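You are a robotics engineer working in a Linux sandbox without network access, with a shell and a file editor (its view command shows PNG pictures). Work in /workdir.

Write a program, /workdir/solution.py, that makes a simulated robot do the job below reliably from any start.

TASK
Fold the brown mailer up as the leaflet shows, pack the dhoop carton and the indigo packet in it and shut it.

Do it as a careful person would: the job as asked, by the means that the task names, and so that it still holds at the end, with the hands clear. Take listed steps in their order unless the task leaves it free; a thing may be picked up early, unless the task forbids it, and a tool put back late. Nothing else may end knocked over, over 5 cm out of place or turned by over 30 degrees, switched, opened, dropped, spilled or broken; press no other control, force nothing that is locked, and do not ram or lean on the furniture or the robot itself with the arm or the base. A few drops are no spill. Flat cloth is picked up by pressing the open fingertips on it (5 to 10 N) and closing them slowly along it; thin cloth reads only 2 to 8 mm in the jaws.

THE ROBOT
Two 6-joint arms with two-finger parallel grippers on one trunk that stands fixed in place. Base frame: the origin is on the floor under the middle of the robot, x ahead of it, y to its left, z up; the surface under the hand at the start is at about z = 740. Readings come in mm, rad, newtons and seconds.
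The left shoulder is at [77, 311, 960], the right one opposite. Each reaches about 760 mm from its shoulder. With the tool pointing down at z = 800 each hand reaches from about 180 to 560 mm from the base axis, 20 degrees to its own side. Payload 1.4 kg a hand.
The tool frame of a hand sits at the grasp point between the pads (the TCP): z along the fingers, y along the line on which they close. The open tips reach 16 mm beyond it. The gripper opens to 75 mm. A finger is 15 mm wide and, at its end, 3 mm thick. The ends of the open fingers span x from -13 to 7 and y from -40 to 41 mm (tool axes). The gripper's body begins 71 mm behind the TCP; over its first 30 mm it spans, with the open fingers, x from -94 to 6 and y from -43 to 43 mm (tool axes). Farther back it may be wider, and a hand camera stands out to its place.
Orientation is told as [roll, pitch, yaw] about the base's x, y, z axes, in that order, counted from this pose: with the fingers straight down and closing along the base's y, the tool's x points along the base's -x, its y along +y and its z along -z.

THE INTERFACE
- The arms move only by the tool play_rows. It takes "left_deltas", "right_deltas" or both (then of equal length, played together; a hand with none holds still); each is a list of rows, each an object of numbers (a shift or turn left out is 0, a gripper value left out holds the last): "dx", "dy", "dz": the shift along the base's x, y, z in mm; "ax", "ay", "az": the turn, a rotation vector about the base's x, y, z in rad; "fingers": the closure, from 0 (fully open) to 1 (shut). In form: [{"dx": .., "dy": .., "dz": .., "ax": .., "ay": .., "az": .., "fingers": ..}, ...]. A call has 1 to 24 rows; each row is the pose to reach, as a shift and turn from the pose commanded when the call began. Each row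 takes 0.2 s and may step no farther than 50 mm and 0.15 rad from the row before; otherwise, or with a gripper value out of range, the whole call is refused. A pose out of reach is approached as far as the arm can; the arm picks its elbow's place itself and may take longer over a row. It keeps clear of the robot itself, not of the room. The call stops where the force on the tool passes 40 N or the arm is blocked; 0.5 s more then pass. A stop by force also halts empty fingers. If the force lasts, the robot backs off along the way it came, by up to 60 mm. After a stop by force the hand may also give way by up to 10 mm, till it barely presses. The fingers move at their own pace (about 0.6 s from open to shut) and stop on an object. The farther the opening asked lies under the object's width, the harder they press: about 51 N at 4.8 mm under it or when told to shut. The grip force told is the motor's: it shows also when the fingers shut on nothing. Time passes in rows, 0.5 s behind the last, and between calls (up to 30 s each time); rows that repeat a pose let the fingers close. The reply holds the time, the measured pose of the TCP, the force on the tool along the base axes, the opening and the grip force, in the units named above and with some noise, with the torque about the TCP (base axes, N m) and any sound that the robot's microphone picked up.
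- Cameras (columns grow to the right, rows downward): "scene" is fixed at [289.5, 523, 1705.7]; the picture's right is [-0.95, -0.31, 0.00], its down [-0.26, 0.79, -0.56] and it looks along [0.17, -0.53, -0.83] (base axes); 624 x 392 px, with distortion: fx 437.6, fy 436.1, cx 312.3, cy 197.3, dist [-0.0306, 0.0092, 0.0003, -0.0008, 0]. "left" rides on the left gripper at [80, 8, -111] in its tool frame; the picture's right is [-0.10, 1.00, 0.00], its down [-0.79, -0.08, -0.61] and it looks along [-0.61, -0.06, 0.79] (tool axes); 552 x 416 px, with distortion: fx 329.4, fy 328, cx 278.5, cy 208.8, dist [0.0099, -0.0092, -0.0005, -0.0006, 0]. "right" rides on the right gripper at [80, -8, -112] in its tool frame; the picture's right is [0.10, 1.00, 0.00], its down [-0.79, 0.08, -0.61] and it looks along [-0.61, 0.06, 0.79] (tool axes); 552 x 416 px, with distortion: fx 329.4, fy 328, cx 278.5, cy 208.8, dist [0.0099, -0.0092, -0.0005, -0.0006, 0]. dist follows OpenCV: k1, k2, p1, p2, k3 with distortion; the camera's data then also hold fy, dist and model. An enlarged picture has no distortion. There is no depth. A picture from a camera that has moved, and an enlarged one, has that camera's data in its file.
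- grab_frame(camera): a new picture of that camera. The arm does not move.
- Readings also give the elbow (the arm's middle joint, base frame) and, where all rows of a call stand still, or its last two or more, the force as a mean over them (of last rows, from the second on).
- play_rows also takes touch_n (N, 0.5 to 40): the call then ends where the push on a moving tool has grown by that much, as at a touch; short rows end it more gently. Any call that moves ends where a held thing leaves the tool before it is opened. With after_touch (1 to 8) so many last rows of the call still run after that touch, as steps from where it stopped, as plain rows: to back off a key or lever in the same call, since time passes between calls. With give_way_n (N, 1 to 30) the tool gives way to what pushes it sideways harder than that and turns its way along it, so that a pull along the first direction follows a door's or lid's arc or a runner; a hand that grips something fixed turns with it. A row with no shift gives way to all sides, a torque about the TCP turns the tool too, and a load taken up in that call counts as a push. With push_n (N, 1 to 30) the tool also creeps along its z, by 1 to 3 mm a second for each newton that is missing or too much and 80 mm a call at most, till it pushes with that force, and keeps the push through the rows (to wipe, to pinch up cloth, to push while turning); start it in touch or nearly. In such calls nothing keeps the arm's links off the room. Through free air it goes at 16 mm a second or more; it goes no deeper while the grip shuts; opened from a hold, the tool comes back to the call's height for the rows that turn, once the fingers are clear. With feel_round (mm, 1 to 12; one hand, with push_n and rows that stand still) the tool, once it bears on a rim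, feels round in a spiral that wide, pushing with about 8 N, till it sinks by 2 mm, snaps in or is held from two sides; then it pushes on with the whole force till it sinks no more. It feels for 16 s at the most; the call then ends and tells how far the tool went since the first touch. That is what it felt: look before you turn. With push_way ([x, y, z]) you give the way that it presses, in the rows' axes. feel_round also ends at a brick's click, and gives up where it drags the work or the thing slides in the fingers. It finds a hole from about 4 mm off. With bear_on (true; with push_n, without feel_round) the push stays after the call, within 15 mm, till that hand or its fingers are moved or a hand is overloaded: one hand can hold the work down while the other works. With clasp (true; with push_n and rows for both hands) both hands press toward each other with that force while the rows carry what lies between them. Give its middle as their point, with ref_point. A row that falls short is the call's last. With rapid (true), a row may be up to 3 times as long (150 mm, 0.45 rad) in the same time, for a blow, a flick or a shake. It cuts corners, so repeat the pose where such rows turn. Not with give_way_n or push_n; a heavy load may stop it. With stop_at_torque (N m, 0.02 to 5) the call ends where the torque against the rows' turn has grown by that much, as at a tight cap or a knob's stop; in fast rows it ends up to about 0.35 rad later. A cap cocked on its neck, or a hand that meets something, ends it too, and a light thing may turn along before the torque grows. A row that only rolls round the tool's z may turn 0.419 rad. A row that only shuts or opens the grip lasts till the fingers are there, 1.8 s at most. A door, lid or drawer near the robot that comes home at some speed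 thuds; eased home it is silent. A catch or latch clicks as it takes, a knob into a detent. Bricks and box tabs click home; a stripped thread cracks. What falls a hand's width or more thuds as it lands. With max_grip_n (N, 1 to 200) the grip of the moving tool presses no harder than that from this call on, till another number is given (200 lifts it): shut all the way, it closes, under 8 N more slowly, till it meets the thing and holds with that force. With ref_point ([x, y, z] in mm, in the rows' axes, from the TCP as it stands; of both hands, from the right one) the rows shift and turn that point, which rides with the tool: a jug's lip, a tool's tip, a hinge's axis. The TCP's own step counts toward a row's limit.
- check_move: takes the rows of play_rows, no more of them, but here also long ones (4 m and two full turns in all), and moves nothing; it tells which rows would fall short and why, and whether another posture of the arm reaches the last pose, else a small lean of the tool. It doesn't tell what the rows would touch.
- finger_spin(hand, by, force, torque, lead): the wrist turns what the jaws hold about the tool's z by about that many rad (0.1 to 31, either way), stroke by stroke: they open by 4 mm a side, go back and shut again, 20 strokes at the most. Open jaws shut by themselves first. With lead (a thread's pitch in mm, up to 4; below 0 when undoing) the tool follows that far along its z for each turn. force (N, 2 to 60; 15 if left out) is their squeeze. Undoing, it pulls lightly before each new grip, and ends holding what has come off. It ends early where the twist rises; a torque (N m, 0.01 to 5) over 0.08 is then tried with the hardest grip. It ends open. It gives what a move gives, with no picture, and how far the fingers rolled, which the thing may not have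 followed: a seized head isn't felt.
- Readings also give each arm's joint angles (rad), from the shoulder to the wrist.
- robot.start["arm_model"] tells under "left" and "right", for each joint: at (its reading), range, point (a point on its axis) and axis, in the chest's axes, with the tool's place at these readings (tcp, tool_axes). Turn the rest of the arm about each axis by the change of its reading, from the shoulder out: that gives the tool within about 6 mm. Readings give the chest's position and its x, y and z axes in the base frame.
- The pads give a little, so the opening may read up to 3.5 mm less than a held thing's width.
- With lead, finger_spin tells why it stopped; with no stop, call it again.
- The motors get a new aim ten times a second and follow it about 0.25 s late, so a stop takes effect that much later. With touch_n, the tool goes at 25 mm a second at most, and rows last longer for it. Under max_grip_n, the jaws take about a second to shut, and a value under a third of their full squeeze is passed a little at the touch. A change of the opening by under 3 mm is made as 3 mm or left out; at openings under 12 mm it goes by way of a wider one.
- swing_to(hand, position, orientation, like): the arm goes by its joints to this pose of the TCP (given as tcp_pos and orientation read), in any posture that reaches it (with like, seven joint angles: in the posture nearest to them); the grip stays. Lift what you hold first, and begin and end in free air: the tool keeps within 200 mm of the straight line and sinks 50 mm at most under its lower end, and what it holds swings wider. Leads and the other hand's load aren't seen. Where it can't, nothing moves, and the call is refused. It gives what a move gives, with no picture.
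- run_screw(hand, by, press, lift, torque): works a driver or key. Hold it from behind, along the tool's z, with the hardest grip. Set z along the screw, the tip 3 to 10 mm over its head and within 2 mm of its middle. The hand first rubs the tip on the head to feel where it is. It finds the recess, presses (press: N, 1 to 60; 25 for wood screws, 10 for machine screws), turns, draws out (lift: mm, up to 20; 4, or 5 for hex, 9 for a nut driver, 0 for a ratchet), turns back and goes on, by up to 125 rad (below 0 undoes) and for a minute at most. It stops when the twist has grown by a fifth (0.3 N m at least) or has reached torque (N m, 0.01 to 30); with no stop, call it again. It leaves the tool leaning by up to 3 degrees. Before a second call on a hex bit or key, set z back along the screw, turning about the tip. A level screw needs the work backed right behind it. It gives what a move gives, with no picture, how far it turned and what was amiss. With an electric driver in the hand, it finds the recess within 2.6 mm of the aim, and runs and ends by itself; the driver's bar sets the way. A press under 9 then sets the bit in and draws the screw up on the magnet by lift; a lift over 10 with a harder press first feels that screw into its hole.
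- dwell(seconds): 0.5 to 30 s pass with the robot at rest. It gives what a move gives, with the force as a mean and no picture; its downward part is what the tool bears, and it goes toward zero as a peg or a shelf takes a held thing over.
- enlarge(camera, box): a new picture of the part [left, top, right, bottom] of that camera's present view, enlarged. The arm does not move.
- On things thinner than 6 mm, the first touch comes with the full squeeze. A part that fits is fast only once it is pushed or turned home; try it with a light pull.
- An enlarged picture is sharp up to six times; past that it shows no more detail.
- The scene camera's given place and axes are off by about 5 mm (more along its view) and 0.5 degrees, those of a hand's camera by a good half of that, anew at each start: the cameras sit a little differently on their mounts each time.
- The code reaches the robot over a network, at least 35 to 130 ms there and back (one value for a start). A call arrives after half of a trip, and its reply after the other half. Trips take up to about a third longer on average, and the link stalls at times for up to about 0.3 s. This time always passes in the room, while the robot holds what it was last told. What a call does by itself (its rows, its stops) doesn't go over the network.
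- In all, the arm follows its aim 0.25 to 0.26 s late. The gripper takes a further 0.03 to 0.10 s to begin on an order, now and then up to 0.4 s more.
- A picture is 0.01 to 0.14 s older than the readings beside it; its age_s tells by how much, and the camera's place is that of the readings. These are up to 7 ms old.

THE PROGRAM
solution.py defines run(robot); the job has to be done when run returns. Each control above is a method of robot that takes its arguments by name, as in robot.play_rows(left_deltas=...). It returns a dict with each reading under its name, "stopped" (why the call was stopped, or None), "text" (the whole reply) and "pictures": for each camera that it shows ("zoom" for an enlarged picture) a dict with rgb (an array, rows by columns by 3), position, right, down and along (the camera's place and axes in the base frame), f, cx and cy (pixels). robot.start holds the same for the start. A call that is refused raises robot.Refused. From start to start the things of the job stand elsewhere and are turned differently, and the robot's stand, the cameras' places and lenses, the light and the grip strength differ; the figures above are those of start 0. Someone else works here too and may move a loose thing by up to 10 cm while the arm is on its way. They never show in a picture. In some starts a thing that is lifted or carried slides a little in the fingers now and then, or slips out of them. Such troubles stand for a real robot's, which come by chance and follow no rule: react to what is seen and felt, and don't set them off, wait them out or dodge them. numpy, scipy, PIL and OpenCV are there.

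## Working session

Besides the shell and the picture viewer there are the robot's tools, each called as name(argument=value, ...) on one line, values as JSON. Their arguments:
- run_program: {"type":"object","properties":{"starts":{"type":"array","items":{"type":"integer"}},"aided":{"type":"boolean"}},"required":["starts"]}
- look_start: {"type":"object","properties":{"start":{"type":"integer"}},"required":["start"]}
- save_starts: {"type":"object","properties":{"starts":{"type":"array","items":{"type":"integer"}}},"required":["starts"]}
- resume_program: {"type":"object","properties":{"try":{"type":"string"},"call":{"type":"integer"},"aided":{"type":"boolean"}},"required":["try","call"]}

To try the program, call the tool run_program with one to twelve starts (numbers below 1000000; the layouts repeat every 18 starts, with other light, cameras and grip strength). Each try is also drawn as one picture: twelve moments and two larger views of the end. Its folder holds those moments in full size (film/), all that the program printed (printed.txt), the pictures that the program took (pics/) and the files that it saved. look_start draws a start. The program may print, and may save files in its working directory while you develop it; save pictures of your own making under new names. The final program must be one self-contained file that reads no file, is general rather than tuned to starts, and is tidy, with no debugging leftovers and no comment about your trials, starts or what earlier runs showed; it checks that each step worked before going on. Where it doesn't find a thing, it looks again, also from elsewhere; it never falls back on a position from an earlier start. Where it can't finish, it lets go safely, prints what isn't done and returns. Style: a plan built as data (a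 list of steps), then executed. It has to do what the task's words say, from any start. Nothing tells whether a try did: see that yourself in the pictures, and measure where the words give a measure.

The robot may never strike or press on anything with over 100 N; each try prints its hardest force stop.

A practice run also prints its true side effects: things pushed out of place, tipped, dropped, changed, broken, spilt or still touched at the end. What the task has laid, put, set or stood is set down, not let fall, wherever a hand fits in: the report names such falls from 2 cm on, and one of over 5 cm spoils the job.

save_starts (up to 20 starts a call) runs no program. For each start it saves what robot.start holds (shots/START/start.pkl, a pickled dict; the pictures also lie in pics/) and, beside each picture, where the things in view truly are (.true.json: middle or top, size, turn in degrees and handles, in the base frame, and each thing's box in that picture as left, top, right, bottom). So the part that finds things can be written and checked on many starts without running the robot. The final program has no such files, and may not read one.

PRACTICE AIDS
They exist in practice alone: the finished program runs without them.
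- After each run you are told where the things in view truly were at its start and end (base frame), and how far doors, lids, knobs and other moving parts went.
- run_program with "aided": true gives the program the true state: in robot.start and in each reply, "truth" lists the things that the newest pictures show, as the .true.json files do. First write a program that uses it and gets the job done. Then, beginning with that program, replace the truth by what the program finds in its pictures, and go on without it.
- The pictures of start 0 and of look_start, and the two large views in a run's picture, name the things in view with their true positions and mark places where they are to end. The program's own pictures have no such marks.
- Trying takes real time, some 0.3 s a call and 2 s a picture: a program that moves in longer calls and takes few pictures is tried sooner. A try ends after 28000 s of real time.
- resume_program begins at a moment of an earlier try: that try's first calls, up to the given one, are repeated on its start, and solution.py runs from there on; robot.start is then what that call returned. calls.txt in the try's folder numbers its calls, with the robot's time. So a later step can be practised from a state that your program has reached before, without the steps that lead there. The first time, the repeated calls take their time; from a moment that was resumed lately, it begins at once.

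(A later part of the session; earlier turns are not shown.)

```bash
cd /workdir && cat src/a_geometry.py src/b_arms.py
```

```text
"""Fold the brown mailer, pack the dhoop carton and the indigo packet in it, and shut it.

The hand cameras are first calibrated on the flat blank. From then on a hinged model of the mailer is
fitted to their pictures between the moves, and every move is laid out on that model. Card springs back
by about two fifths, so each crease is folded well past its final angle and held there for a while.

Lengths are in mm, forces in N and angles in degrees (joint angles in rad).
"""
import re
from dataclasses import dataclass, replace
from functools import cached_property, partial
from itertools import combinations_with_replacement, product
from typing import Callable

import cv2
import numpy as np
from scipy.optimize import least_squares
from scipy.spatial.transform import Rotation

TABLE = 740.0
SIDES = {'left': 1, 'right': -1}
OTHER = {'left': 'right', 'right': 'left'}


class Trouble(Exception):
    """Something did not go as it should; the step is begun anew."""


# ---------------------------------------------------------------------------------------------------
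# Vectors and poses
# ---------------------------------------------------------------------------------------------------

def vec(*values):
    return np.array(values, float)


X, Y, Z = np.eye(3)


def sin(degrees):
    return np.sin(np.radians(degrees))


def cos(degrees):
    return np.cos(np.radians(degrees))


def rotation(vector):
    return cv2.Rodrigues(np.array(vector, float))[0]


def rotation_vector(turn):
    return Rotation.from_matrix(turn).as_rotvec()


def about(axis, degrees):
    return rotation(np.radians(degrees) * np.asarray(axis, float))


def pose(turn=np.eye(3), point=(0, 0, 0)):
    matrix = np.eye(4)
    matrix[:3, :3], matrix[:3, 3] = turn, point
    return matrix


def swing(turn, centre):
    """The pose that turns things about `centre`."""
    return pose(turn, centre - turn @ centre)


def apply(matrix, points):
    return np.asarray(points, float) @ matrix[:3, :3].T + matrix[:3, 3]


def difference(target, source):
    """Shift and rotation vector, in base axes, that take one pose to another."""
    return np.r_[target[:3, 3] - source[:3, 3], rotation_vector(target[:3, :3] @ source[:3, :3].T)]


def nudged(source, twist):
    return pose(rotation(twist[3:]) @ source[:3, :3], source[:3, 3] + twist[:3])


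def corners(*spans):
    return np.array(list(product(*spans)), float)


# ---------------------------------------------------------------------------------------------------
# The mailer. Its own axes start at the middle of its floor: u toward the lid, v to the left.
# ---------------------------------------------------------------------------------------------------

HALF_CARD = 1.5
FLOOR_U, LID_U, FLAP_U = 56.4, 121.5, 230.8
EAR_V, WING_V, OUTER_V, TOP_V, INNER_V, END_V = 90.0, 82.2, 93.3, 158.4, 165.1, 226.5


@dataclass
class Panel:
    parent: str
    crease: tuple
    outward: tuple
    outline: list


def blank_panels():
    def whole(half):
        return half + [(u, -v) for u, v in reversed(half) if v]

    panels = {
        'floor': Panel('', (0, 0), (0, 0), whole([(-FLOOR_U, OUTER_V), (FLOOR_U, OUTER_V)])),
        'front': Panel('floor', (-FLOOR_U, 0), (-1, 0), whole(
            [(-111, 0), (-113, 6), (-117, 9.5), (-121.4, 10.5), (-121.4, EAR_V), (-FLOOR_U, EAR_V)])),
        'back': Panel('floor', (FLOOR_U, 0), (1, 0), whole([(FLOOR_U, EAR_V), (LID_U, EAR_V)])),
        'lid': Panel('back', (LID_U, 0), (1, 0), whole([(LID_U, WING_V), (FLAP_U, WING_V)])),
        'flap': Panel('lid', (FLAP_U, 0), (1, 0), whole(
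            [(FLAP_U, 77), (266, 77), (274.5, 75.3), (281.5, 70.6), (286.3, 63.5), (288, 55)])),
    }
    ear = [(119.4, EAR_V), (117.5, 117), (103.5, 141.5), (63, 141.5), (59.3, 137.5), (59.3, EAR_V)]
    wing = [(123.5, WING_V), (125, 91), (129, 101), (135.5, 110), (144, 118.5), (155, 127.5),
            (169.5, 137.5), (203.5, 137.5), (222.8, WING_V)]
    for side, sign in SIDES.items():
        for name, parent, outline in (
                ('front_ear', 'front', [(-u, v) for u, v in ear]),
                ('back_ear', 'back', ear),
                ('wing', 'lid', wing),
                ('outer', 'floor', [(-57.5, OUTER_V), (-57.5, TOP_V), (57.5, TOP_V), (57.5, OUTER_V)]),
                ('top', f'{side}_outer', [(-53.3, TOP_V), (-53.1, INNER_V), (53.1, INNER_V), (53.3, TOP_V)]),
                ('inner', f'{side}_top', [(-53.1, INNER_V), (-50.5, END_V), (50.5, END_V), (53.1, INNER_V)])):
            panels[f'{side}_{name}'] = Panel(parent, (0, sign * outline[0][1]), (0, sign),
                                             [(u, sign * v) for u, v in outline])
    return panels


PANELS = blank_panels()
INDEX = {name: index for index, name in enumerate(PANELS)}
CREASES = list(PANELS)[1:]
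PLACE = ['x', 'y', 'z', 'yaw', 'pitch', 'roll']


class Shape(dict):
    """Where the mailer lies and how far each panel is folded up from its parent.

    A pitch above 0 lifts the front about the back crease, one below 0 the back about the front crease.
    """

    @classmethod
    def flat(cls, **place):
        return cls(dict.fromkeys(PLACE + CREASES, 0.0), **place)

    def but(self, side=None, **changes):
        """A changed copy; with `side`, plain names like `inner` mean that side's panel."""
        return Shape(self, **{name if name in self else f'{side}_{name}': value
                              for name, value in changes.items()})

    @cached_property
    def ground(self):
        """The mailer's level frame on the table."""
        return pose(about(Z, self['yaw']), (self['x'], self['y'], TABLE))

    @cached_property
    def frames(self):
        """For each panel, the pose that takes points of the flat blank to the base frame."""
        pivot = vec(FLOOR_U * np.sign(self['pitch']), 0, HALF_CARD)
        frames = [self.ground @ pose(about(X, self['roll']), self['z'] * Z) @ swing(about(Y, self['pitch']), pivot)]
        for name in CREASES:
            panel = PANELS[name]
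            turn = about((panel.outward[1], -panel.outward[0], 0), self[name])
            frames.append(frames[INDEX[panel.parent]] @ swing(turn, vec(*panel.crease, HALF_CARD)))
        return np.array(frames)

    def frame(self, panel):
        return self.frames[INDEX[panel]]

    def axes(self, panel):
        return self.frame(panel)[:3, :3]

    def point(self, panel, u, v, height=HALF_CARD):
        return apply(self.frame(panel), (u, v, height))

    def outline(self):
        return np.array([self.point(name, u, v) for name, panel in PANELS.items() for u, v in panel.outline])


# ---------------------------------------------------------------------------------------------------
# The arms
# ---------------------------------------------------------------------------------------------------

DOWN = np.diag([-1.0, 1.0, -1.0])
WIDEST = 75.0
TIP = 16.0
JOINTS = [0, 1, 3, 4, 5, 6]
JOINT_STIFFNESS = vec(70, 80, 80, 11, 9, 5)          # N m per rad
SHELF_FRONT, SHELF_TOP = 164.0, 862.0                # the plate that the shoulders stand on
FINGER_SECTIONS = [(TIP, -6, 2), (0, -21, 6), (-20, -39, 14), (-40, -60, 25), (-56, -94, 30)]  # z, least x, depth


def hand_turn(side, lean=0, ahead=0, spin=0):
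    """Fingers down, then spun, leant to the hand's own side, and pointed ahead."""
    sign = SIDES[side]
    return about(Y, -ahead) @ about(X, -sign * lean) @ about(Z, sign * spin) @ DOWN


def pointing(along, across):
    """The tool's turn with its z along one direction and its x toward another."""
    z = vec(*along) / np.linalg.norm(along)
    x = vec(*across) - z * (z @ across)
    x /= np.linalg.norm(x)
    return np.column_stack([x, np.cross(z, x), z])


def hand_parts(opening):
    """Corner points of the fingers' pieces, the palm, the motor and the camera, in the tool frame."""
    gap = opening / 2
    sections = [corners((x, 6), (gap, gap + depth), (z,)) for z, x, depth in FINGER_SECTIONS]
    fingers = [np.vstack(pair) * (1, sign, 1) for pair in zip(sections, sections[1:]) for sign in (1, -1)]
    return fingers + [corners((-94, 6), (-45, 45), (-88, -58)), corners((-94, 6), (-gap - 30, gap + 30), (-68, -56)),
                      corners((-76, -13), (-31, 31), (-200, -88)), corners((-13, 93), (-20, 20), (-130, -106))]


@dataclass
class Aim:
    """A hand's goal: its `contact` point (tool frame) at `point`, pushing there with `force`."""
    point: np.ndarray
    turn: np.ndarray
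    opening: float = None
    force: tuple = (0, 0, 0)
    contact: tuple = (0, 0, 0)

    @property
    def pose(self):
        return pose(self.turn, self.point - self.turn @ self.contact)

    def backed(self, distance):
        return replace(self, point=self.point - distance * self.turn[:, 2])

    def pushing(self, force, at):
        """The same pose, with a force that acts at the point `at`."""
        return replace(self, point=at, force=force, contact=apply(np.linalg.inv(self.pose), at))


class Arm:
    """Kinematics of one arm. A posture is the true joint angles: the readings plus `offsets`."""

    def __init__(self, side, start):
        model = start['arm_model'][side]
        chest = pose(np.array(start['chest axes']).T, start['chest position'])
        self.home = np.array(model['at'])[JOINTS]
        self.low, self.high = np.array(model['range'])[JOINTS].T
        self.points = apply(chest, model['point'])[JOINTS]
        self.axes = np.array(model['axis'])[JOINTS] @ chest[:3, :3].T
        self.axes /= np.linalg.norm(self.axes, axis=1, keepdims=True)
        self.tool = chest @ pose(Rotation.from_matrix(np.array(model['tool_axes']).T).as_matrix(), model['tcp'])
        self.offsets = np.zeros(6)

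    def chain(self, posture):
        """The tool's pose, and a point and the direction of each joint's axis."""
        moved, points, axes = np.eye(4), [], []
        for point, axis, angle in zip(self.points, self.axes, posture - self.home):
            points.append(apply(moved, point))
            axes.append(moved[:3, :3] @ axis)
            moved = moved @ swing(rotation(axis * angle), point)
        return moved @ self.tool, np.array(points), np.array(axes)

    def forward(self, posture):
        return self.chain(posture)[0]

    def jacobian(self, posture, point):
        _, points, axes = self.chain(posture)
        return np.vstack([np.cross(axes, point - points).T, axes.T])

    def inverse(self, target, posture):
        """The posture nearest to `target` that is found from a given one, and what it misses by."""
        weights = vec(1, 1, 1, 200, 200, 200)
        for _ in range(60):
            reached = self.forward(posture)
            error = difference(target, reached) * weights
            if np.abs(error).max() < 0.02:
                break
            slope = self.jacobian(posture, reached[:3, 3]) * weights[:, None]
            step = np.linalg.solve(slope.T @ slope + 25 * np.eye(6), slope.T @ error)
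            posture = np.clip(posture + step * min(1, 0.4 / np.abs(step).max()), self.low, self.high)
        return posture, np.linalg.norm(error)

    def posture_for(self, aim):
        x, y, _ = aim.pose[:3, 3] - self.points[0]
        for roll in (0, -1.5, 1.5):
            posture, miss = self.inverse(aim.pose, vec(np.arctan2(y, x), 0.5, 1.5, 1, 1.57, roll))
            if miss < 1:
                break
        return posture, miss

    def room(self, aim):
        """How easily an aim is taken: the least of its margins to the joints' ends and to the shelf."""
        posture, miss = self.posture_for(aim)
        if miss > 1:
            return -miss
        x, _, z = apply(aim.pose, np.vstack(hand_parts(WIDEST))).T
        return min(np.degrees(np.minimum(posture - self.low, self.high - posture)).min(),
                   np.maximum(x - SHELF_FRONT, z - SHELF_TOP).min() / 2)

    def command(self, posture, aim):
        """The pose to ask for: the soft joints must be aimed beyond the posture to give the force."""
        torques = self.jacobian(posture, aim.point)[:3].T @ aim.force / 1000
        return self.forward(posture + torques / JOINT_STIFFNESS - self.offsets)


class Hands:
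    """Plays aims on the robot and keeps its last readings."""

    def __init__(self, robot):
        self.robot = robot
        self.arms = {side: Arm(side, robot.start) for side in SIDES}
        self.readings = robot.start
        self.commanded = {side: self.read_pose(side) for side in SIDES}
        self.unsure = set()
        self.clicks = 0

    def read_pose(self, side):
        turn = Rotation.from_euler('xyz', self.readings[f'{side}_orientation']).as_matrix() @ DOWN
        return pose(turn, self.readings[f'{side}_tcp_pos'])

    def joints(self, side):
        return np.array(self.readings[f'{side}_joint angles'])[JOINTS]

    def posture(self, side):
        arm = self.arms[side]
        return arm.inverse(self.read_pose(side), self.joints(side))[0] + arm.offsets

    def tool(self, side):
        """Where the tool truly is."""
        return self.arms[side].forward(self.posture(side))

    def here(self, side, opening=None):
        tool = self.tool(side)
        return Aim(tool[:3, 3], tool[:3, :3], opening)

    def opening(self, side):
        return self.readings[f'{side}_width']

    def wait(self, seconds):
        self.take(self.robot.dwell(seconds=seconds))

    def take(self, reply):
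        self.readings = reply
        self.clicks += sum(line.count('click') for line in reply['text'].splitlines() if line.startswith('heard'))
        return reply

    def move(self, paths, step=40, rest=1, **options):
        """Takes each hand straight from aim to aim, `step` mm a row, and rests at the last."""
        stations = {}
        for side, aims in paths.items():
            arm, posture = self.arms[side], self.posture(side)
            stations[side] = []
            for aim in aims:
                source = arm.forward(posture)
                twist = difference(aim.pose, source)
                for share in np.linspace(0, 1, 2 + int(np.linalg.norm(twist[3:]) / 0.3))[1:]:
                    posture, _ = arm.inverse(nudged(source, twist * share), posture)
                stations[side].append((arm.command(posture, aim), aim.opening))
        self.play(stations, step, rest, **options)

    def travel(self, aims, rest=2):
        """Takes each hand to one aim through free air, joint by joint."""
        stations = {}
        for side, aim in aims.items():
            arm = self.arms[side]
            way = np.linspace(self.posture(side), arm.posture_for(aim)[0], 5)[1:]
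            stations[side] = [(arm.command(posture, aim), aim.opening) for posture in way]
        self.play(stations, 45, rest)
        for side in self.unsure & set(aims):
            self.commanded[side] = self.read_pose(side)
            self.unsure.remove(side)

    def play(self, stations, step, rest, **options):
        rows = {side: [(self.commanded[side], None)] for side in stations}
        for goals in zip(*stations.values()):
            twists = [difference(goal, rows[side][-1][0]) for side, (goal, _) in zip(stations, goals)]
            count = 1 + int(max(max(np.linalg.norm(t[:3]) / step, np.linalg.norm(t[3:]) / 0.13) for t in twists))
            for side, twist, (_, opening) in zip(stations, twists, goals):
                source = rows[side][-1][0]
                rows[side] += [(nudged(source, twist * (k + 1) / count), opening) for k in range(count)]
        rows = {side: path[1:] + path[-1:] * rest for side, path in rows.items()}
        while any(rows.values()):
            deltas = {f'{side}_deltas': [self.row(side, *goal) for goal in path[:24]] for side, path in rows.items()}
            reply = self.take(self.robot.play_rows(**deltas, **options))
            if reply['stopped']:
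                self.commanded = {side: self.read_pose(side) for side in SIDES}
                self.unsure.clear()
                if 'left the tool' not in reply['stopped']:
                    raise Trouble(reply['stopped'])
                done = int(re.search(r'row (\d+)', reply['stopped'])[1]) - 1
                return self.play({side: path[done:] for side, path in rows.items()}, step, 0, **options)
            self.note_commands({side: path[:24] for side, path in rows.items()}, reply['text'])
            rows = {side: path[24:] for side, path in rows.items()}

    def note_commands(self, rows, text):
        """Keeps track of the commanded poses, which stay behind where the last row fell short."""
        failed = []
        for side, path in rows.items():
            self.commanded[side] = path[-1][0]
            short = re.search(rf'{side} hand out of reach[^(]*\b{len(path)} \(.*short by ([\d.]+) mm', text)
            if short:
                self.unsure.add(side)
                if float(short[1]) > 12:
                    self.commanded[side] = self.read_pose(side)
                    failed.append(side)
        if failed:
            raise Trouble(f'the {failed[0]} hand could not get to its aim')

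    def row(self, side, goal, opening):
        row = dict(zip(('dx', 'dy', 'dz', 'ax', 'ay', 'az'), difference(goal, self.commanded[side]).tolist()))
        if opening is not None:
            row['fingers'] = float(np.clip(1 - opening / WIDEST, 0, 1))
        return row
```

```bash
cd /workdir && cat src/c_vision.py src/d_calibration.py src/e_items.py dev/core.py
```

```text
# ---------------------------------------------------------------------------------------------------
# Seeing the mailer
# ---------------------------------------------------------------------------------------------------

BLANK_CORNER, BLANK_CELL = vec(-125, -232), 0.5


def blank_map():
    """The panel at each spot of the flat blank, -1 beside it."""
    labels = np.full((930, 840), -1, np.int16)
    for index, panel in enumerate(PANELS.values()):
        cv2.fillPoly(labels, [np.round((panel.outline - BLANK_CORNER) / BLANK_CELL).astype(np.int32)], index)
    return labels


def blank_edges():
    """Rows of points on the panels' edges: panel, u, v, outward direction, and the crease there or -1."""
    rows = []
    for name, panel in PANELS.items():
        outline = np.array(panel.outline, float)
        middle = outline.mean(axis=0)
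        joined = [other for other in CREASES if name in (other, PANELS[other].parent)]
        for a, b in zip(outline, np.roll(outline, -1, axis=0)):
            length = np.linalg.norm(b - a)
            normal = vec(b[1] - a[1], a[0] - b[0]) / length
            normal *= np.sign(normal @ (a - middle))
            on = [INDEX[other] for other in joined
                  if np.abs(([a, b] - vec(*PANELS[other].crease)) @ PANELS[other].outward).max() < 0.1]
            count = int(length / 5)
            for k in range(count):
                rows.append((INDEX[name], *(a + (b - a) * (k + 0.5) / count), *normal, on[0] if on else -1))
    return np.array(rows)


BLANK_MAP, BLANK_EDGES = blank_map(), blank_edges()


def ramp(values, low, high):
    return np.clip((values - low) / (high - low), 0, 1)


def sample(image, pixels, outside=0):
    flat = pixels.reshape(len(pixels), -1, 2).astype(np.float32)
    return cv2.remap(image, flat, None, cv2.INTER_LINEAR, borderValue=outside).reshape(pixels.shape[:-1])


def camera_pose(picture):
    axes = np.column_stack([picture['right'], picture['down'], picture['along']])
    return pose(Rotation.from_matrix(axes).as_matrix(), picture['position'])


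class View:
    """A picture without distortion or colour cast, its camera's pose, and what the robot hides in it."""

    def __init__(self, picture, camera, robot_parts):
        self.camera = camera
        self.focal = vec(picture['f'], picture.get('fy', picture['f']))
        self.centre = vec(picture['cx'], picture['cy'])
        lens = np.vstack([np.column_stack([np.diag(self.focal), self.centre]), Z])
        rgb = cv2.undistort(picture['rgb'], lens, np.array(picture.get('dist', [0.0] * 5)))
        rgb = cv2.GaussianBlur(rgb.astype(np.float32), (0, 0), 0.7)
        self.hidden = self.robot_mask(rgb, robot_parts)
        self.rgb = rgb = rgb / self.colour_cast(rgb)
        red, green, blue = np.moveaxis(rgb, 2, 0)
        self.light = np.log(red + green + 10)
        self.warmth = red - blue
        saturation = self.warmth / (red + blue + 6)
        hue = (green - blue) / np.maximum(self.warmth, 1)
        self.card = (ramp(saturation, 0.1, 0.2) * ramp(saturation, 0.66, 0.56)
                     * ramp(hue, 0.3, 0.38) * ramp(hue, 0.8, 0.7))
        grid = np.stack(np.meshgrid(np.arange(3, rgb.shape[1], 6), np.arange(3, rgb.shape[0], 6)), -1).reshape(-1, 2)
        grid = grid[self.hidden[grid[:, 1], grid[:, 0]] == 0]
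        self.grid = self.rays(grid), self.card[grid[:, 1], grid[:, 0]], self.light[grid[:, 1], grid[:, 0]]

    def robot_mask(self, rgb, parts):
        mask = np.zeros(rgb.shape[:2], np.float32)
        for part in parts:
            pixels, depth = self.project(part)
            if depth.min() > 5:
                cv2.fillConvexPoly(mask, cv2.convexHull(pixels.clip(-5000, 5000).astype(np.int32)), 1)
        near = cv2.dilate(mask, np.ones((31, 31)))
        black = (rgb.max(axis=2) < 70) & (np.ptp(rgb, axis=2) < 12)
        return cv2.dilate(np.maximum(mask, near * black), np.ones((7, 7)))

    def colour_cast(self, rgb):
        """The tint of the grey table."""
        colours = rgb[::4, ::4][self.hidden[::4, ::4] == 0]
        grey = colours[(np.ptp(colours, axis=1) < 0.3 * colours.max(axis=1)) & (colours[:, 0] < 1.12 * colours[:, 2])
                       & (colours.min(axis=1) > 50) & (colours.max(axis=1) < 235)]
        if len(grey) < 200:
            return np.ones(3, np.float32)
        return np.median(grey / grey.mean(axis=1, keepdims=True), axis=0)

    def project(self, points):
        local = (points - self.camera[:3, 3]) @ self.camera[:3, :3]
        return local[:, :2] / np.maximum(local[:, 2:], 1) * self.focal + self.centre, local[:, 2]

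    def rays(self, pixels):
        return np.column_stack([(pixels - self.centre) / self.focal, np.ones(len(pixels))])

    def on_level(self, pixels, height):
        rays = self.rays(pixels) @ self.camera[:3, :3].T
        return self.camera[:3, 3] + rays * (height - self.camera[2, 3]) / np.minimum(rays[:, 2:], -0.01)

    def panels_hit(self, shape, rays):
        """The nearest panel along each ray, or -1."""
        seen_from = np.linalg.inv(shape.frames) @ self.camera
        eyes, ways = seen_from[:, :3, 3:], seen_from[:, :3, :3] @ rays.T
        faces = np.where(eyes[:, 2] > HALF_CARD, 2 * HALF_CARD, 0)
        depth = (faces - eyes[:, 2]) / np.where(np.abs(ways[:, 2]) < 1e-6, 1e-6, ways[:, 2])
        u, v = (((eyes[:, k] + depth * ways[:, k] - BLANK_CORNER[k]) / BLANK_CELL + 0.5)
                .clip(0, BLANK_MAP.shape[1 - k] - 1).astype(int) for k in (0, 1))
        depth[(BLANK_MAP[v, u] != np.arange(len(PANELS))[:, None]) | (depth < 0)] = np.inf
        return np.where(np.isfinite(depth.min(axis=0)), depth.argmin(axis=0), -1)

    def shades(self, shape):
        """The panel under each grid point, and the mean brightness of each panel."""
        rays, card, light = self.grid
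        panels = self.panels_hit(shape, rays)
        sums, counts = (np.bincount(panels + 1, values, len(PANELS) + 1)[1:] for values in (card * light, card))
        return panels, np.where(counts > 2, sums / (counts + 1e-6), np.nan)

    def mismatch(self, shape):
        """How many grid points the shape leaves unexplained: card beside it, or no even card on it."""
        _, card, light = self.grid
        panels, shades = self.shades(shape)
        uneven = np.nan_to_num(np.minimum(((light - shades[panels]) / 0.35) ** 2, 1), nan=0.5)
        return np.where(panels < 0, card, 1 - card + 0.6 * card * uneven).sum()


class Edges:
    """The edges of a shape that should show in a view, and how strongly the picture has one nearby."""

    def __init__(self, view, shape, reach):
        self.view = view
        self.panel, crease = BLANK_EDGES[:, [0, 5]].T.astype(int)
        outward = np.column_stack([BLANK_EDGES[:, 3:5], np.zeros(len(crease))])
        facings = np.sign((np.linalg.inv(shape.frames) @ view.camera[:, 3])[:, 2] - HALF_CARD)
        faces, facing = shape.frames[:, :3, 2] * facings[:, None], facings[self.panel]
        folds = np.array([0] + [shape[name] for name in CREASES] + [0])[crease].clip(-110, 110)
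        mitre = facing * HALF_CARD * np.tan(np.radians(folds) / 2)
        self.local = np.column_stack([BLANK_EDGES[:, 1:3], HALF_CARD * (1 + facing)]) - outward * mitre[:, None]

        pixels, depth = view.project(self.points(shape))
        along, out = (view.project(self.points(shape, way))[0] - pixels for way in (np.cross(outward, Z), outward))
        along /= np.linalg.norm(along, axis=1, keepdims=True) + 1e-9
        normal = along[:, ::-1] * (1, -1)
        normal *= np.sign((normal * out).sum(axis=1, keepdims=True))
        inside, outside = (view.panels_hit(shape, view.rays(pixels + k * normal)) for k in (-2.5, 3.5))
        shades = view.shades(shape)[1]
        contrast = np.nan_to_num(shades[self.panel] - shades[outside])
        contrast[(faces[self.panel] * faces[outside]).sum(axis=1) > 0.88] = 0
        shows = ((depth > 30) & (inside == self.panel) & ((outside < 0) | (np.abs(contrast) > 0.15))
                 & (sample(view.hidden, pixels[:, None] + normal[:, None] * [[-4], [0], [4]], 1).max(axis=1) < 0.1))

        self.panel, self.local = self.panel[shows], self.local[shows]
        self.pixels, self.normal = pixels[shows], normal[shows]
        self.offsets = np.arange(-reach, reach + 0.1, 0.5)
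        self.strength = np.zeros((0, len(self.offsets)))
        if shows.any():
            self.strength = self.edge_strength(along[shows], outside[shows] < 0, np.sign(contrast[shows]))

    def points(self, shape, shift=0):
        frames = shape.frames[self.panel]
        return np.einsum('nij,nj->ni', frames[:, :3, :3], self.local + shift) + frames[:, :3, 3]

    def edge_strength(self, along, outline, polarity):
        def profile(image, shift):
            line = self.pixels[:, None] + self.normal[:, None] * (self.offsets + shift)[:, None]
            return sum(sample(image, line + k * along[:, None]) for k in (-1.5, 0, 1.5)) / 3

        view = self.view
        card_in, card_out = profile(view.card, -3), profile(view.card, 4)
        warmth = (profile(view.warmth, -1) - profile(view.warmth, 1)) / (np.abs(profile(view.warmth, -3)) + 10)
        light = (profile(view.light, -1) - profile(view.light, 1)) * polarity[:, None]
        strength = np.where(outline[:, None], 2 * warmth * (1 - card_out), 4 * light * card_out) * card_in
        clear = 1 - np.maximum(profile(view.hidden, -3), profile(view.hidden, 3))
        return np.tanh(np.maximum(strength, 0)) * clear

    def positions(self, shape):
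        """How far along its normal each point has moved in the picture."""
        return ((self.view.project(self.points(shape))[0] - self.pixels) * self.normal).sum(axis=1)

    def match(self, shape, spread):
        """For each point, the way to the likeliest edge in the picture, and that edge's strength."""
        positions = self.positions(shape)
        peaks = (self.strength >= np.roll(self.strength, 1, 1)) & (self.strength > np.roll(self.strength, -1, 1))
        peaks[:, [0, -1]] = False
        score = self.strength * peaks / (1 + ((self.offsets - positions[:, None]) / (2 * spread)) ** 2)
        rows, best = np.arange(len(score)), score.argmax(axis=1).clip(1, len(self.offsets) - 2)
        before, at, after = (self.strength[rows, best + k] for k in (-1, 0, 1))
        fine = 0.25 * np.clip((before - after) / np.minimum(before - 2 * at + after, -1e-6), -1, 1)
        return self.offsets[best] + fine - positions, at * peaks[rows, best] * (at > 0.15)

    def camera_slopes(self, shape):
        """The points' motion along their normals for a shift and a turn of the camera."""
        points = self.points(shape)
        pixels = self.view.project(points)[0]
        shift = np.column_stack([((self.view.project(points - axis * 0.1)[0] - pixels) * self.normal).sum(axis=1) * 10
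                                 for axis in (X, Y, Z)])
        return np.hstack([shift, np.cross(points - self.view.camera[:3, 3], shift)])


def search_shape(views, shape, expected, doubts, scales):
    """Coarse fit: tries steps in each value of the shape for as long as they explain more of the pictures."""
    def cost(trial):
        straying = sum(np.log1p(((trial[name] - expected[name]) / doubt) ** 2) for name, doubt in doubts.items())
        return sum(view.mismatch(trial) for view in views) + 1.5 * straying

    loose = [name for name, doubt in doubts.items() if doubt > 2]
    moves = [{name: 0.5 if name in ('yaw', 'roll') else 1} for name in loose]
    moves += [{PANELS[name].parent: 1, name: -1} for name in loose if name in PANELS and PANELS[name].parent in loose]
    best = cost(shape)
    for scale, move, sign in product(scales, moves, (1, -1)):
        for _ in range(4):
            trial = shape.but(**{name: shape[name] + sign * scale * share for name, share in move.items()})
            if (value := cost(trial)) >= best:
                break
            shape, best = trial, value
    return shape, best


@dataclass
class Fit:
    shape: Shape
    quality: float             # the share of the expected edge points that were found
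    seen: np.ndarray           # the number of edge points found on each panel
    information: np.ndarray    # what the pictures alone tell about the values that were fitted


def fit_edges(views, shape, expected, doubts, camera_doubt):
    """Fine fit of the shape's values named in `doubts`, and of each view's camera pose, to the edges."""
    names, given = list(doubts), [view.camera for view in views]
    prior = np.r_[[doubts[name] for name in names], np.tile(camera_doubt, len(views))] ** -2.0
    for reach, spread in ((16, 6), (10, 3), (6, 1.5), (4, 0.8)):
        all_edges = [Edges(view, shape, reach) for view in views]
        for _ in range(3):
            trials = [shape.but(**{name: shape[name] + 0.01}) for name in names]
            information, pull = np.zeros((len(prior),) * 2), np.zeros(len(prior))
            found = []
            for k, edges in enumerate(all_edges):
                ways, strength = edges.match(shape, spread)
                positions = edges.positions(shape)
                slopes = np.zeros((len(ways), len(prior)))
                for column, trial in enumerate(trials):
                    slopes[:, column] = (edges.positions(trial) - positions) * 100
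                slopes[:, len(names) + 6 * k:][:, :6] = edges.camera_slopes(shape)
                weights = strength / (1 + (ways / spread) ** 2) / (2 * spread) ** 2
                information += slopes.T @ (slopes * weights[:, None])
                pull += slopes.T @ (weights * ways)
                found.append(edges.panel[(strength > 0) & (np.abs(ways) < 2)])
            strayed = np.concatenate([[shape[name] - expected[name] for name in names],
                                      *(difference(view.camera, camera) for view, camera in zip(views, given))])
            step = np.linalg.solve(information + np.diag(prior), pull - prior * strayed)
            shape = shape.but(**{name: shape[name] + change for name, change in zip(names, step)})
            for view, twist in zip(views, step[len(names):].reshape(-1, 6)):
                view.camera = nudged(view.camera, twist)
    seen = np.bincount(np.concatenate(found), minlength=len(PANELS))
    return Fit(shape, seen.sum() / (10 + sum(len(edges.panel) for edges in all_edges)), seen, information)


# ---------------------------------------------------------------------------------------------------
# Calibration of the joints' offsets and the cameras' mounts
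# ---------------------------------------------------------------------------------------------------

OPEN_TIPS = vec((5.3, 39.3, TIP), (5.3, -39.3, TIP))
JOINT_PLAY = np.radians([0.06, 0.06, 0.08, 0.15, 0.2, 0.2])


@dataclass
class Sighting:
    """A picture of the flat blank: its camera's pose relative to the blank, and the joints as read."""
    side: str
    joints: np.ndarray
    view: View
    blank: Shape
    information: np.ndarray


def fingertips_seen(views, mount):
    """The pixels of the two open fingertips, which stand still and dark in all of a hand's views."""
    light = np.percentile([view.rgb.max(axis=2) for view in views], 70, axis=0)
    local = apply(np.linalg.inv(mount), OPEN_TIPS)
    tips = []
    for column, row in np.round(local[:, :2] / local[:, 2:] * views[0].focal + views[0].centre).astype(int) - 22:
        patch = light[row:row + 44, column:column + 44]
        cover = ramp(patch, *np.array([[0.7, 0.3], [0.3, 0.7]]) @ np.percentile(patch, [50, 3]))
        widths = cover.sum(axis=1)
        last_clear = min(42, 43 - np.argmax(widths[::-1] < 2))
        top = np.interp(2, widths[last_clear:last_clear + 2], [last_clear, last_clear + 1])
        middles = cover @ np.arange(44) / np.maximum(widths, 1e-3)
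        tips.append((column + np.interp(top + 3, np.arange(44), middles), row + top))
    return np.array(tips)


def solve_calibration(arms, mounts, sightings):
    """Returns offsets and mounts by side, the blank's shape, and how badly each sighting agrees."""
    views = {side: [each.view for each in sightings if each.side == side] for side in SIDES}
    tips = {side: fingertips_seen(views[side], mounts[side]) for side in SIDES}
    first = sightings[-1].blank
    doubts = np.r_[np.tile(np.r_[np.radians([1.5, 1, 1, 2, 2, 2.5]), 2, 2, 2.5, np.radians([0.3] * 3)], 2), 99, 99, 99]
    whiteners = []
    for each in sightings:
        play = arms[each.side].jacobian(each.joints, each.view.camera[:3, 3]) * JOINT_PLAY
        whiteners.append(np.linalg.cholesky(np.linalg.inv(play @ play.T + np.linalg.inv(each.information))).T)

    def unpack(values):
        offsets = {side: values[12 * k:][:6] for k, side in enumerate(SIDES)}
        moved = {side: nudged(mounts[side], values[12 * k + 6:][:6]) for k, side in enumerate(SIDES)}
        return offsets, moved, first.but(**{name: first[name] + d for name, d in zip(('x', 'y', 'yaw'), values[24:])})

    def errors(values):
        offsets, moved, blank = unpack(values)
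        result = []
        for each, whitener in zip(sightings, whiteners):
            camera = arms[each.side].forward(each.joints + offsets[each.side]) @ moved[each.side]
            result += [*whitener @ difference(each.blank.ground @ np.linalg.inv(blank.ground) @ camera, each.view.camera)]
        for side in SIDES:
            local, view = apply(np.linalg.inv(moved[side]), OPEN_TIPS), views[side][0]
            result += [*(local[:, :2] / local[:, 2:] * view.focal + view.centre - tips[side]).ravel() / 0.6]
        return np.r_[result, values / doubts]

    solution = least_squares(errors, np.zeros(len(doubts)), x_scale=doubts, loss='soft_l1', f_scale=2)
    return *unpack(solution.x), np.linalg.norm(solution.fun[:6 * len(sightings)].reshape(-1, 6), axis=1)


# ---------------------------------------------------------------------------------------------------
# Seeing the things to be packed
# ---------------------------------------------------------------------------------------------------

@dataclass(frozen=True)
class Item:
    name: str
    size: tuple
    side: str          # where to look for it first
    hues: tuple        # of its wrapper, in degrees
    saturation: float  # the least

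    def corners(self, place):
        length, width, height = self.size
        return apply(place, corners((-length / 2, length / 2), (-width / 2, width / 2), (0, height)))


DHOOP = Item('dhoop carton', (95, 45, 18), 'left', (5, 27), 0.6)
INDIGO = Item('indigo packet', (70, 50, 22), 'right', (205, 260), 0.33)
COMPASS = np.array([(cos(angle), sin(angle)) for angle in range(0, 360, 10)])


def lying(x, y, yaw, level=TABLE):
    return pose(about(Z, yaw), (x, y, level))


def find_in_view(view, item, level):
    """The pose of an item that lies flat at the height `level` and shows whole in the view, or None."""
    hue, saturation, value = np.moveaxis(cv2.cvtColor(view.rgb, cv2.COLOR_RGB2HSV), 2, 0)
    wrapper = (hue > item.hues[0]) & (hue < item.hues[1]) & (saturation > item.saturation) & (value > 20)
    wrapper = cv2.morphologyEx((wrapper & (view.hidden == 0)).astype(np.uint8), cv2.MORPH_OPEN, np.ones((3, 3)))
    pieces = [piece[:, 0] for piece in cv2.findContours(wrapper, cv2.RETR_EXTERNAL, cv2.CHAIN_APPROX_NONE)[0]]
    pieces = sorted((piece for piece in pieces if len(piece) > 25), key=len, reverse=True)[:10]
    best, least = None, 2.5
    for first, second in combinations_with_replacement(pieces, 2):      # a label may cut the colour in two
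        pixels = np.vstack([first, second])
        spots = view.on_level(pixels, level + item.size[2] / 2)[:, :2]
        (x, y), sides, angle = cv2.minAreaRect(spots.astype(np.float32))
        if not (0.8 < max(sides) / item.size[0] < 1.6 and 0.8 < min(sides) / item.size[1] < 1.9):
            continue
        extents = (pixels @ COMPASS.T).max(axis=0) + 0.5

        def errors(values):
            model, depth = view.project(item.corners(lying(*values, level)))
            return ((model @ COMPASS.T).max(axis=0) - extents) * depth.mean() / view.focal[0]

        for yaw in (angle, angle + 90):
            fit = least_squares(errors, (x, y, yaw))
            if (error := np.sqrt(np.mean(fit.fun ** 2))) < least:
                best, least = lying(*fit.x, level), error
    return best


import glob,sys,os,pickle,json,time
for _f in sorted(glob.glob('/workdir/src/[a-z]_*.py')): exec(compile(open(_f).read(),_f,'exec'))
np.set_printoptions(suppress=True,linewidth=200,precision=2)
def overlay(view,shape,gain=1.2):
    im=np.clip(view.rgb[...,::-1]*gain,0,255).astype('u1').copy(); im[view.hidden>0]=im[view.hidden>0]*.6+(60,0,0)
    e=Edges(view,shape,4); w,s=e.match(shape,.8)
    for p,ok in zip(e.pixels,(s>0)&(abs(w)<2)): cv2.circle(im,tuple((p*16).round().astype(int)),16,(0,255,0) if ok else (0,0,255),-1,cv2.LINE_AA,4)
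    return im
def sheet(ims,cols=3,scale=1,path='/tmp/a.png'):
    ims=list(ims)+[ims[0]*0]*(-len(ims)%cols); W=np.vstack([np.hstack(ims[i:i+cols]) for i in range(0,len(ims),cols)])
    cv2.imwrite(path,cv2.resize(W,None,fx=scale,fy=scale,interpolation=cv2.INTER_AREA))
```

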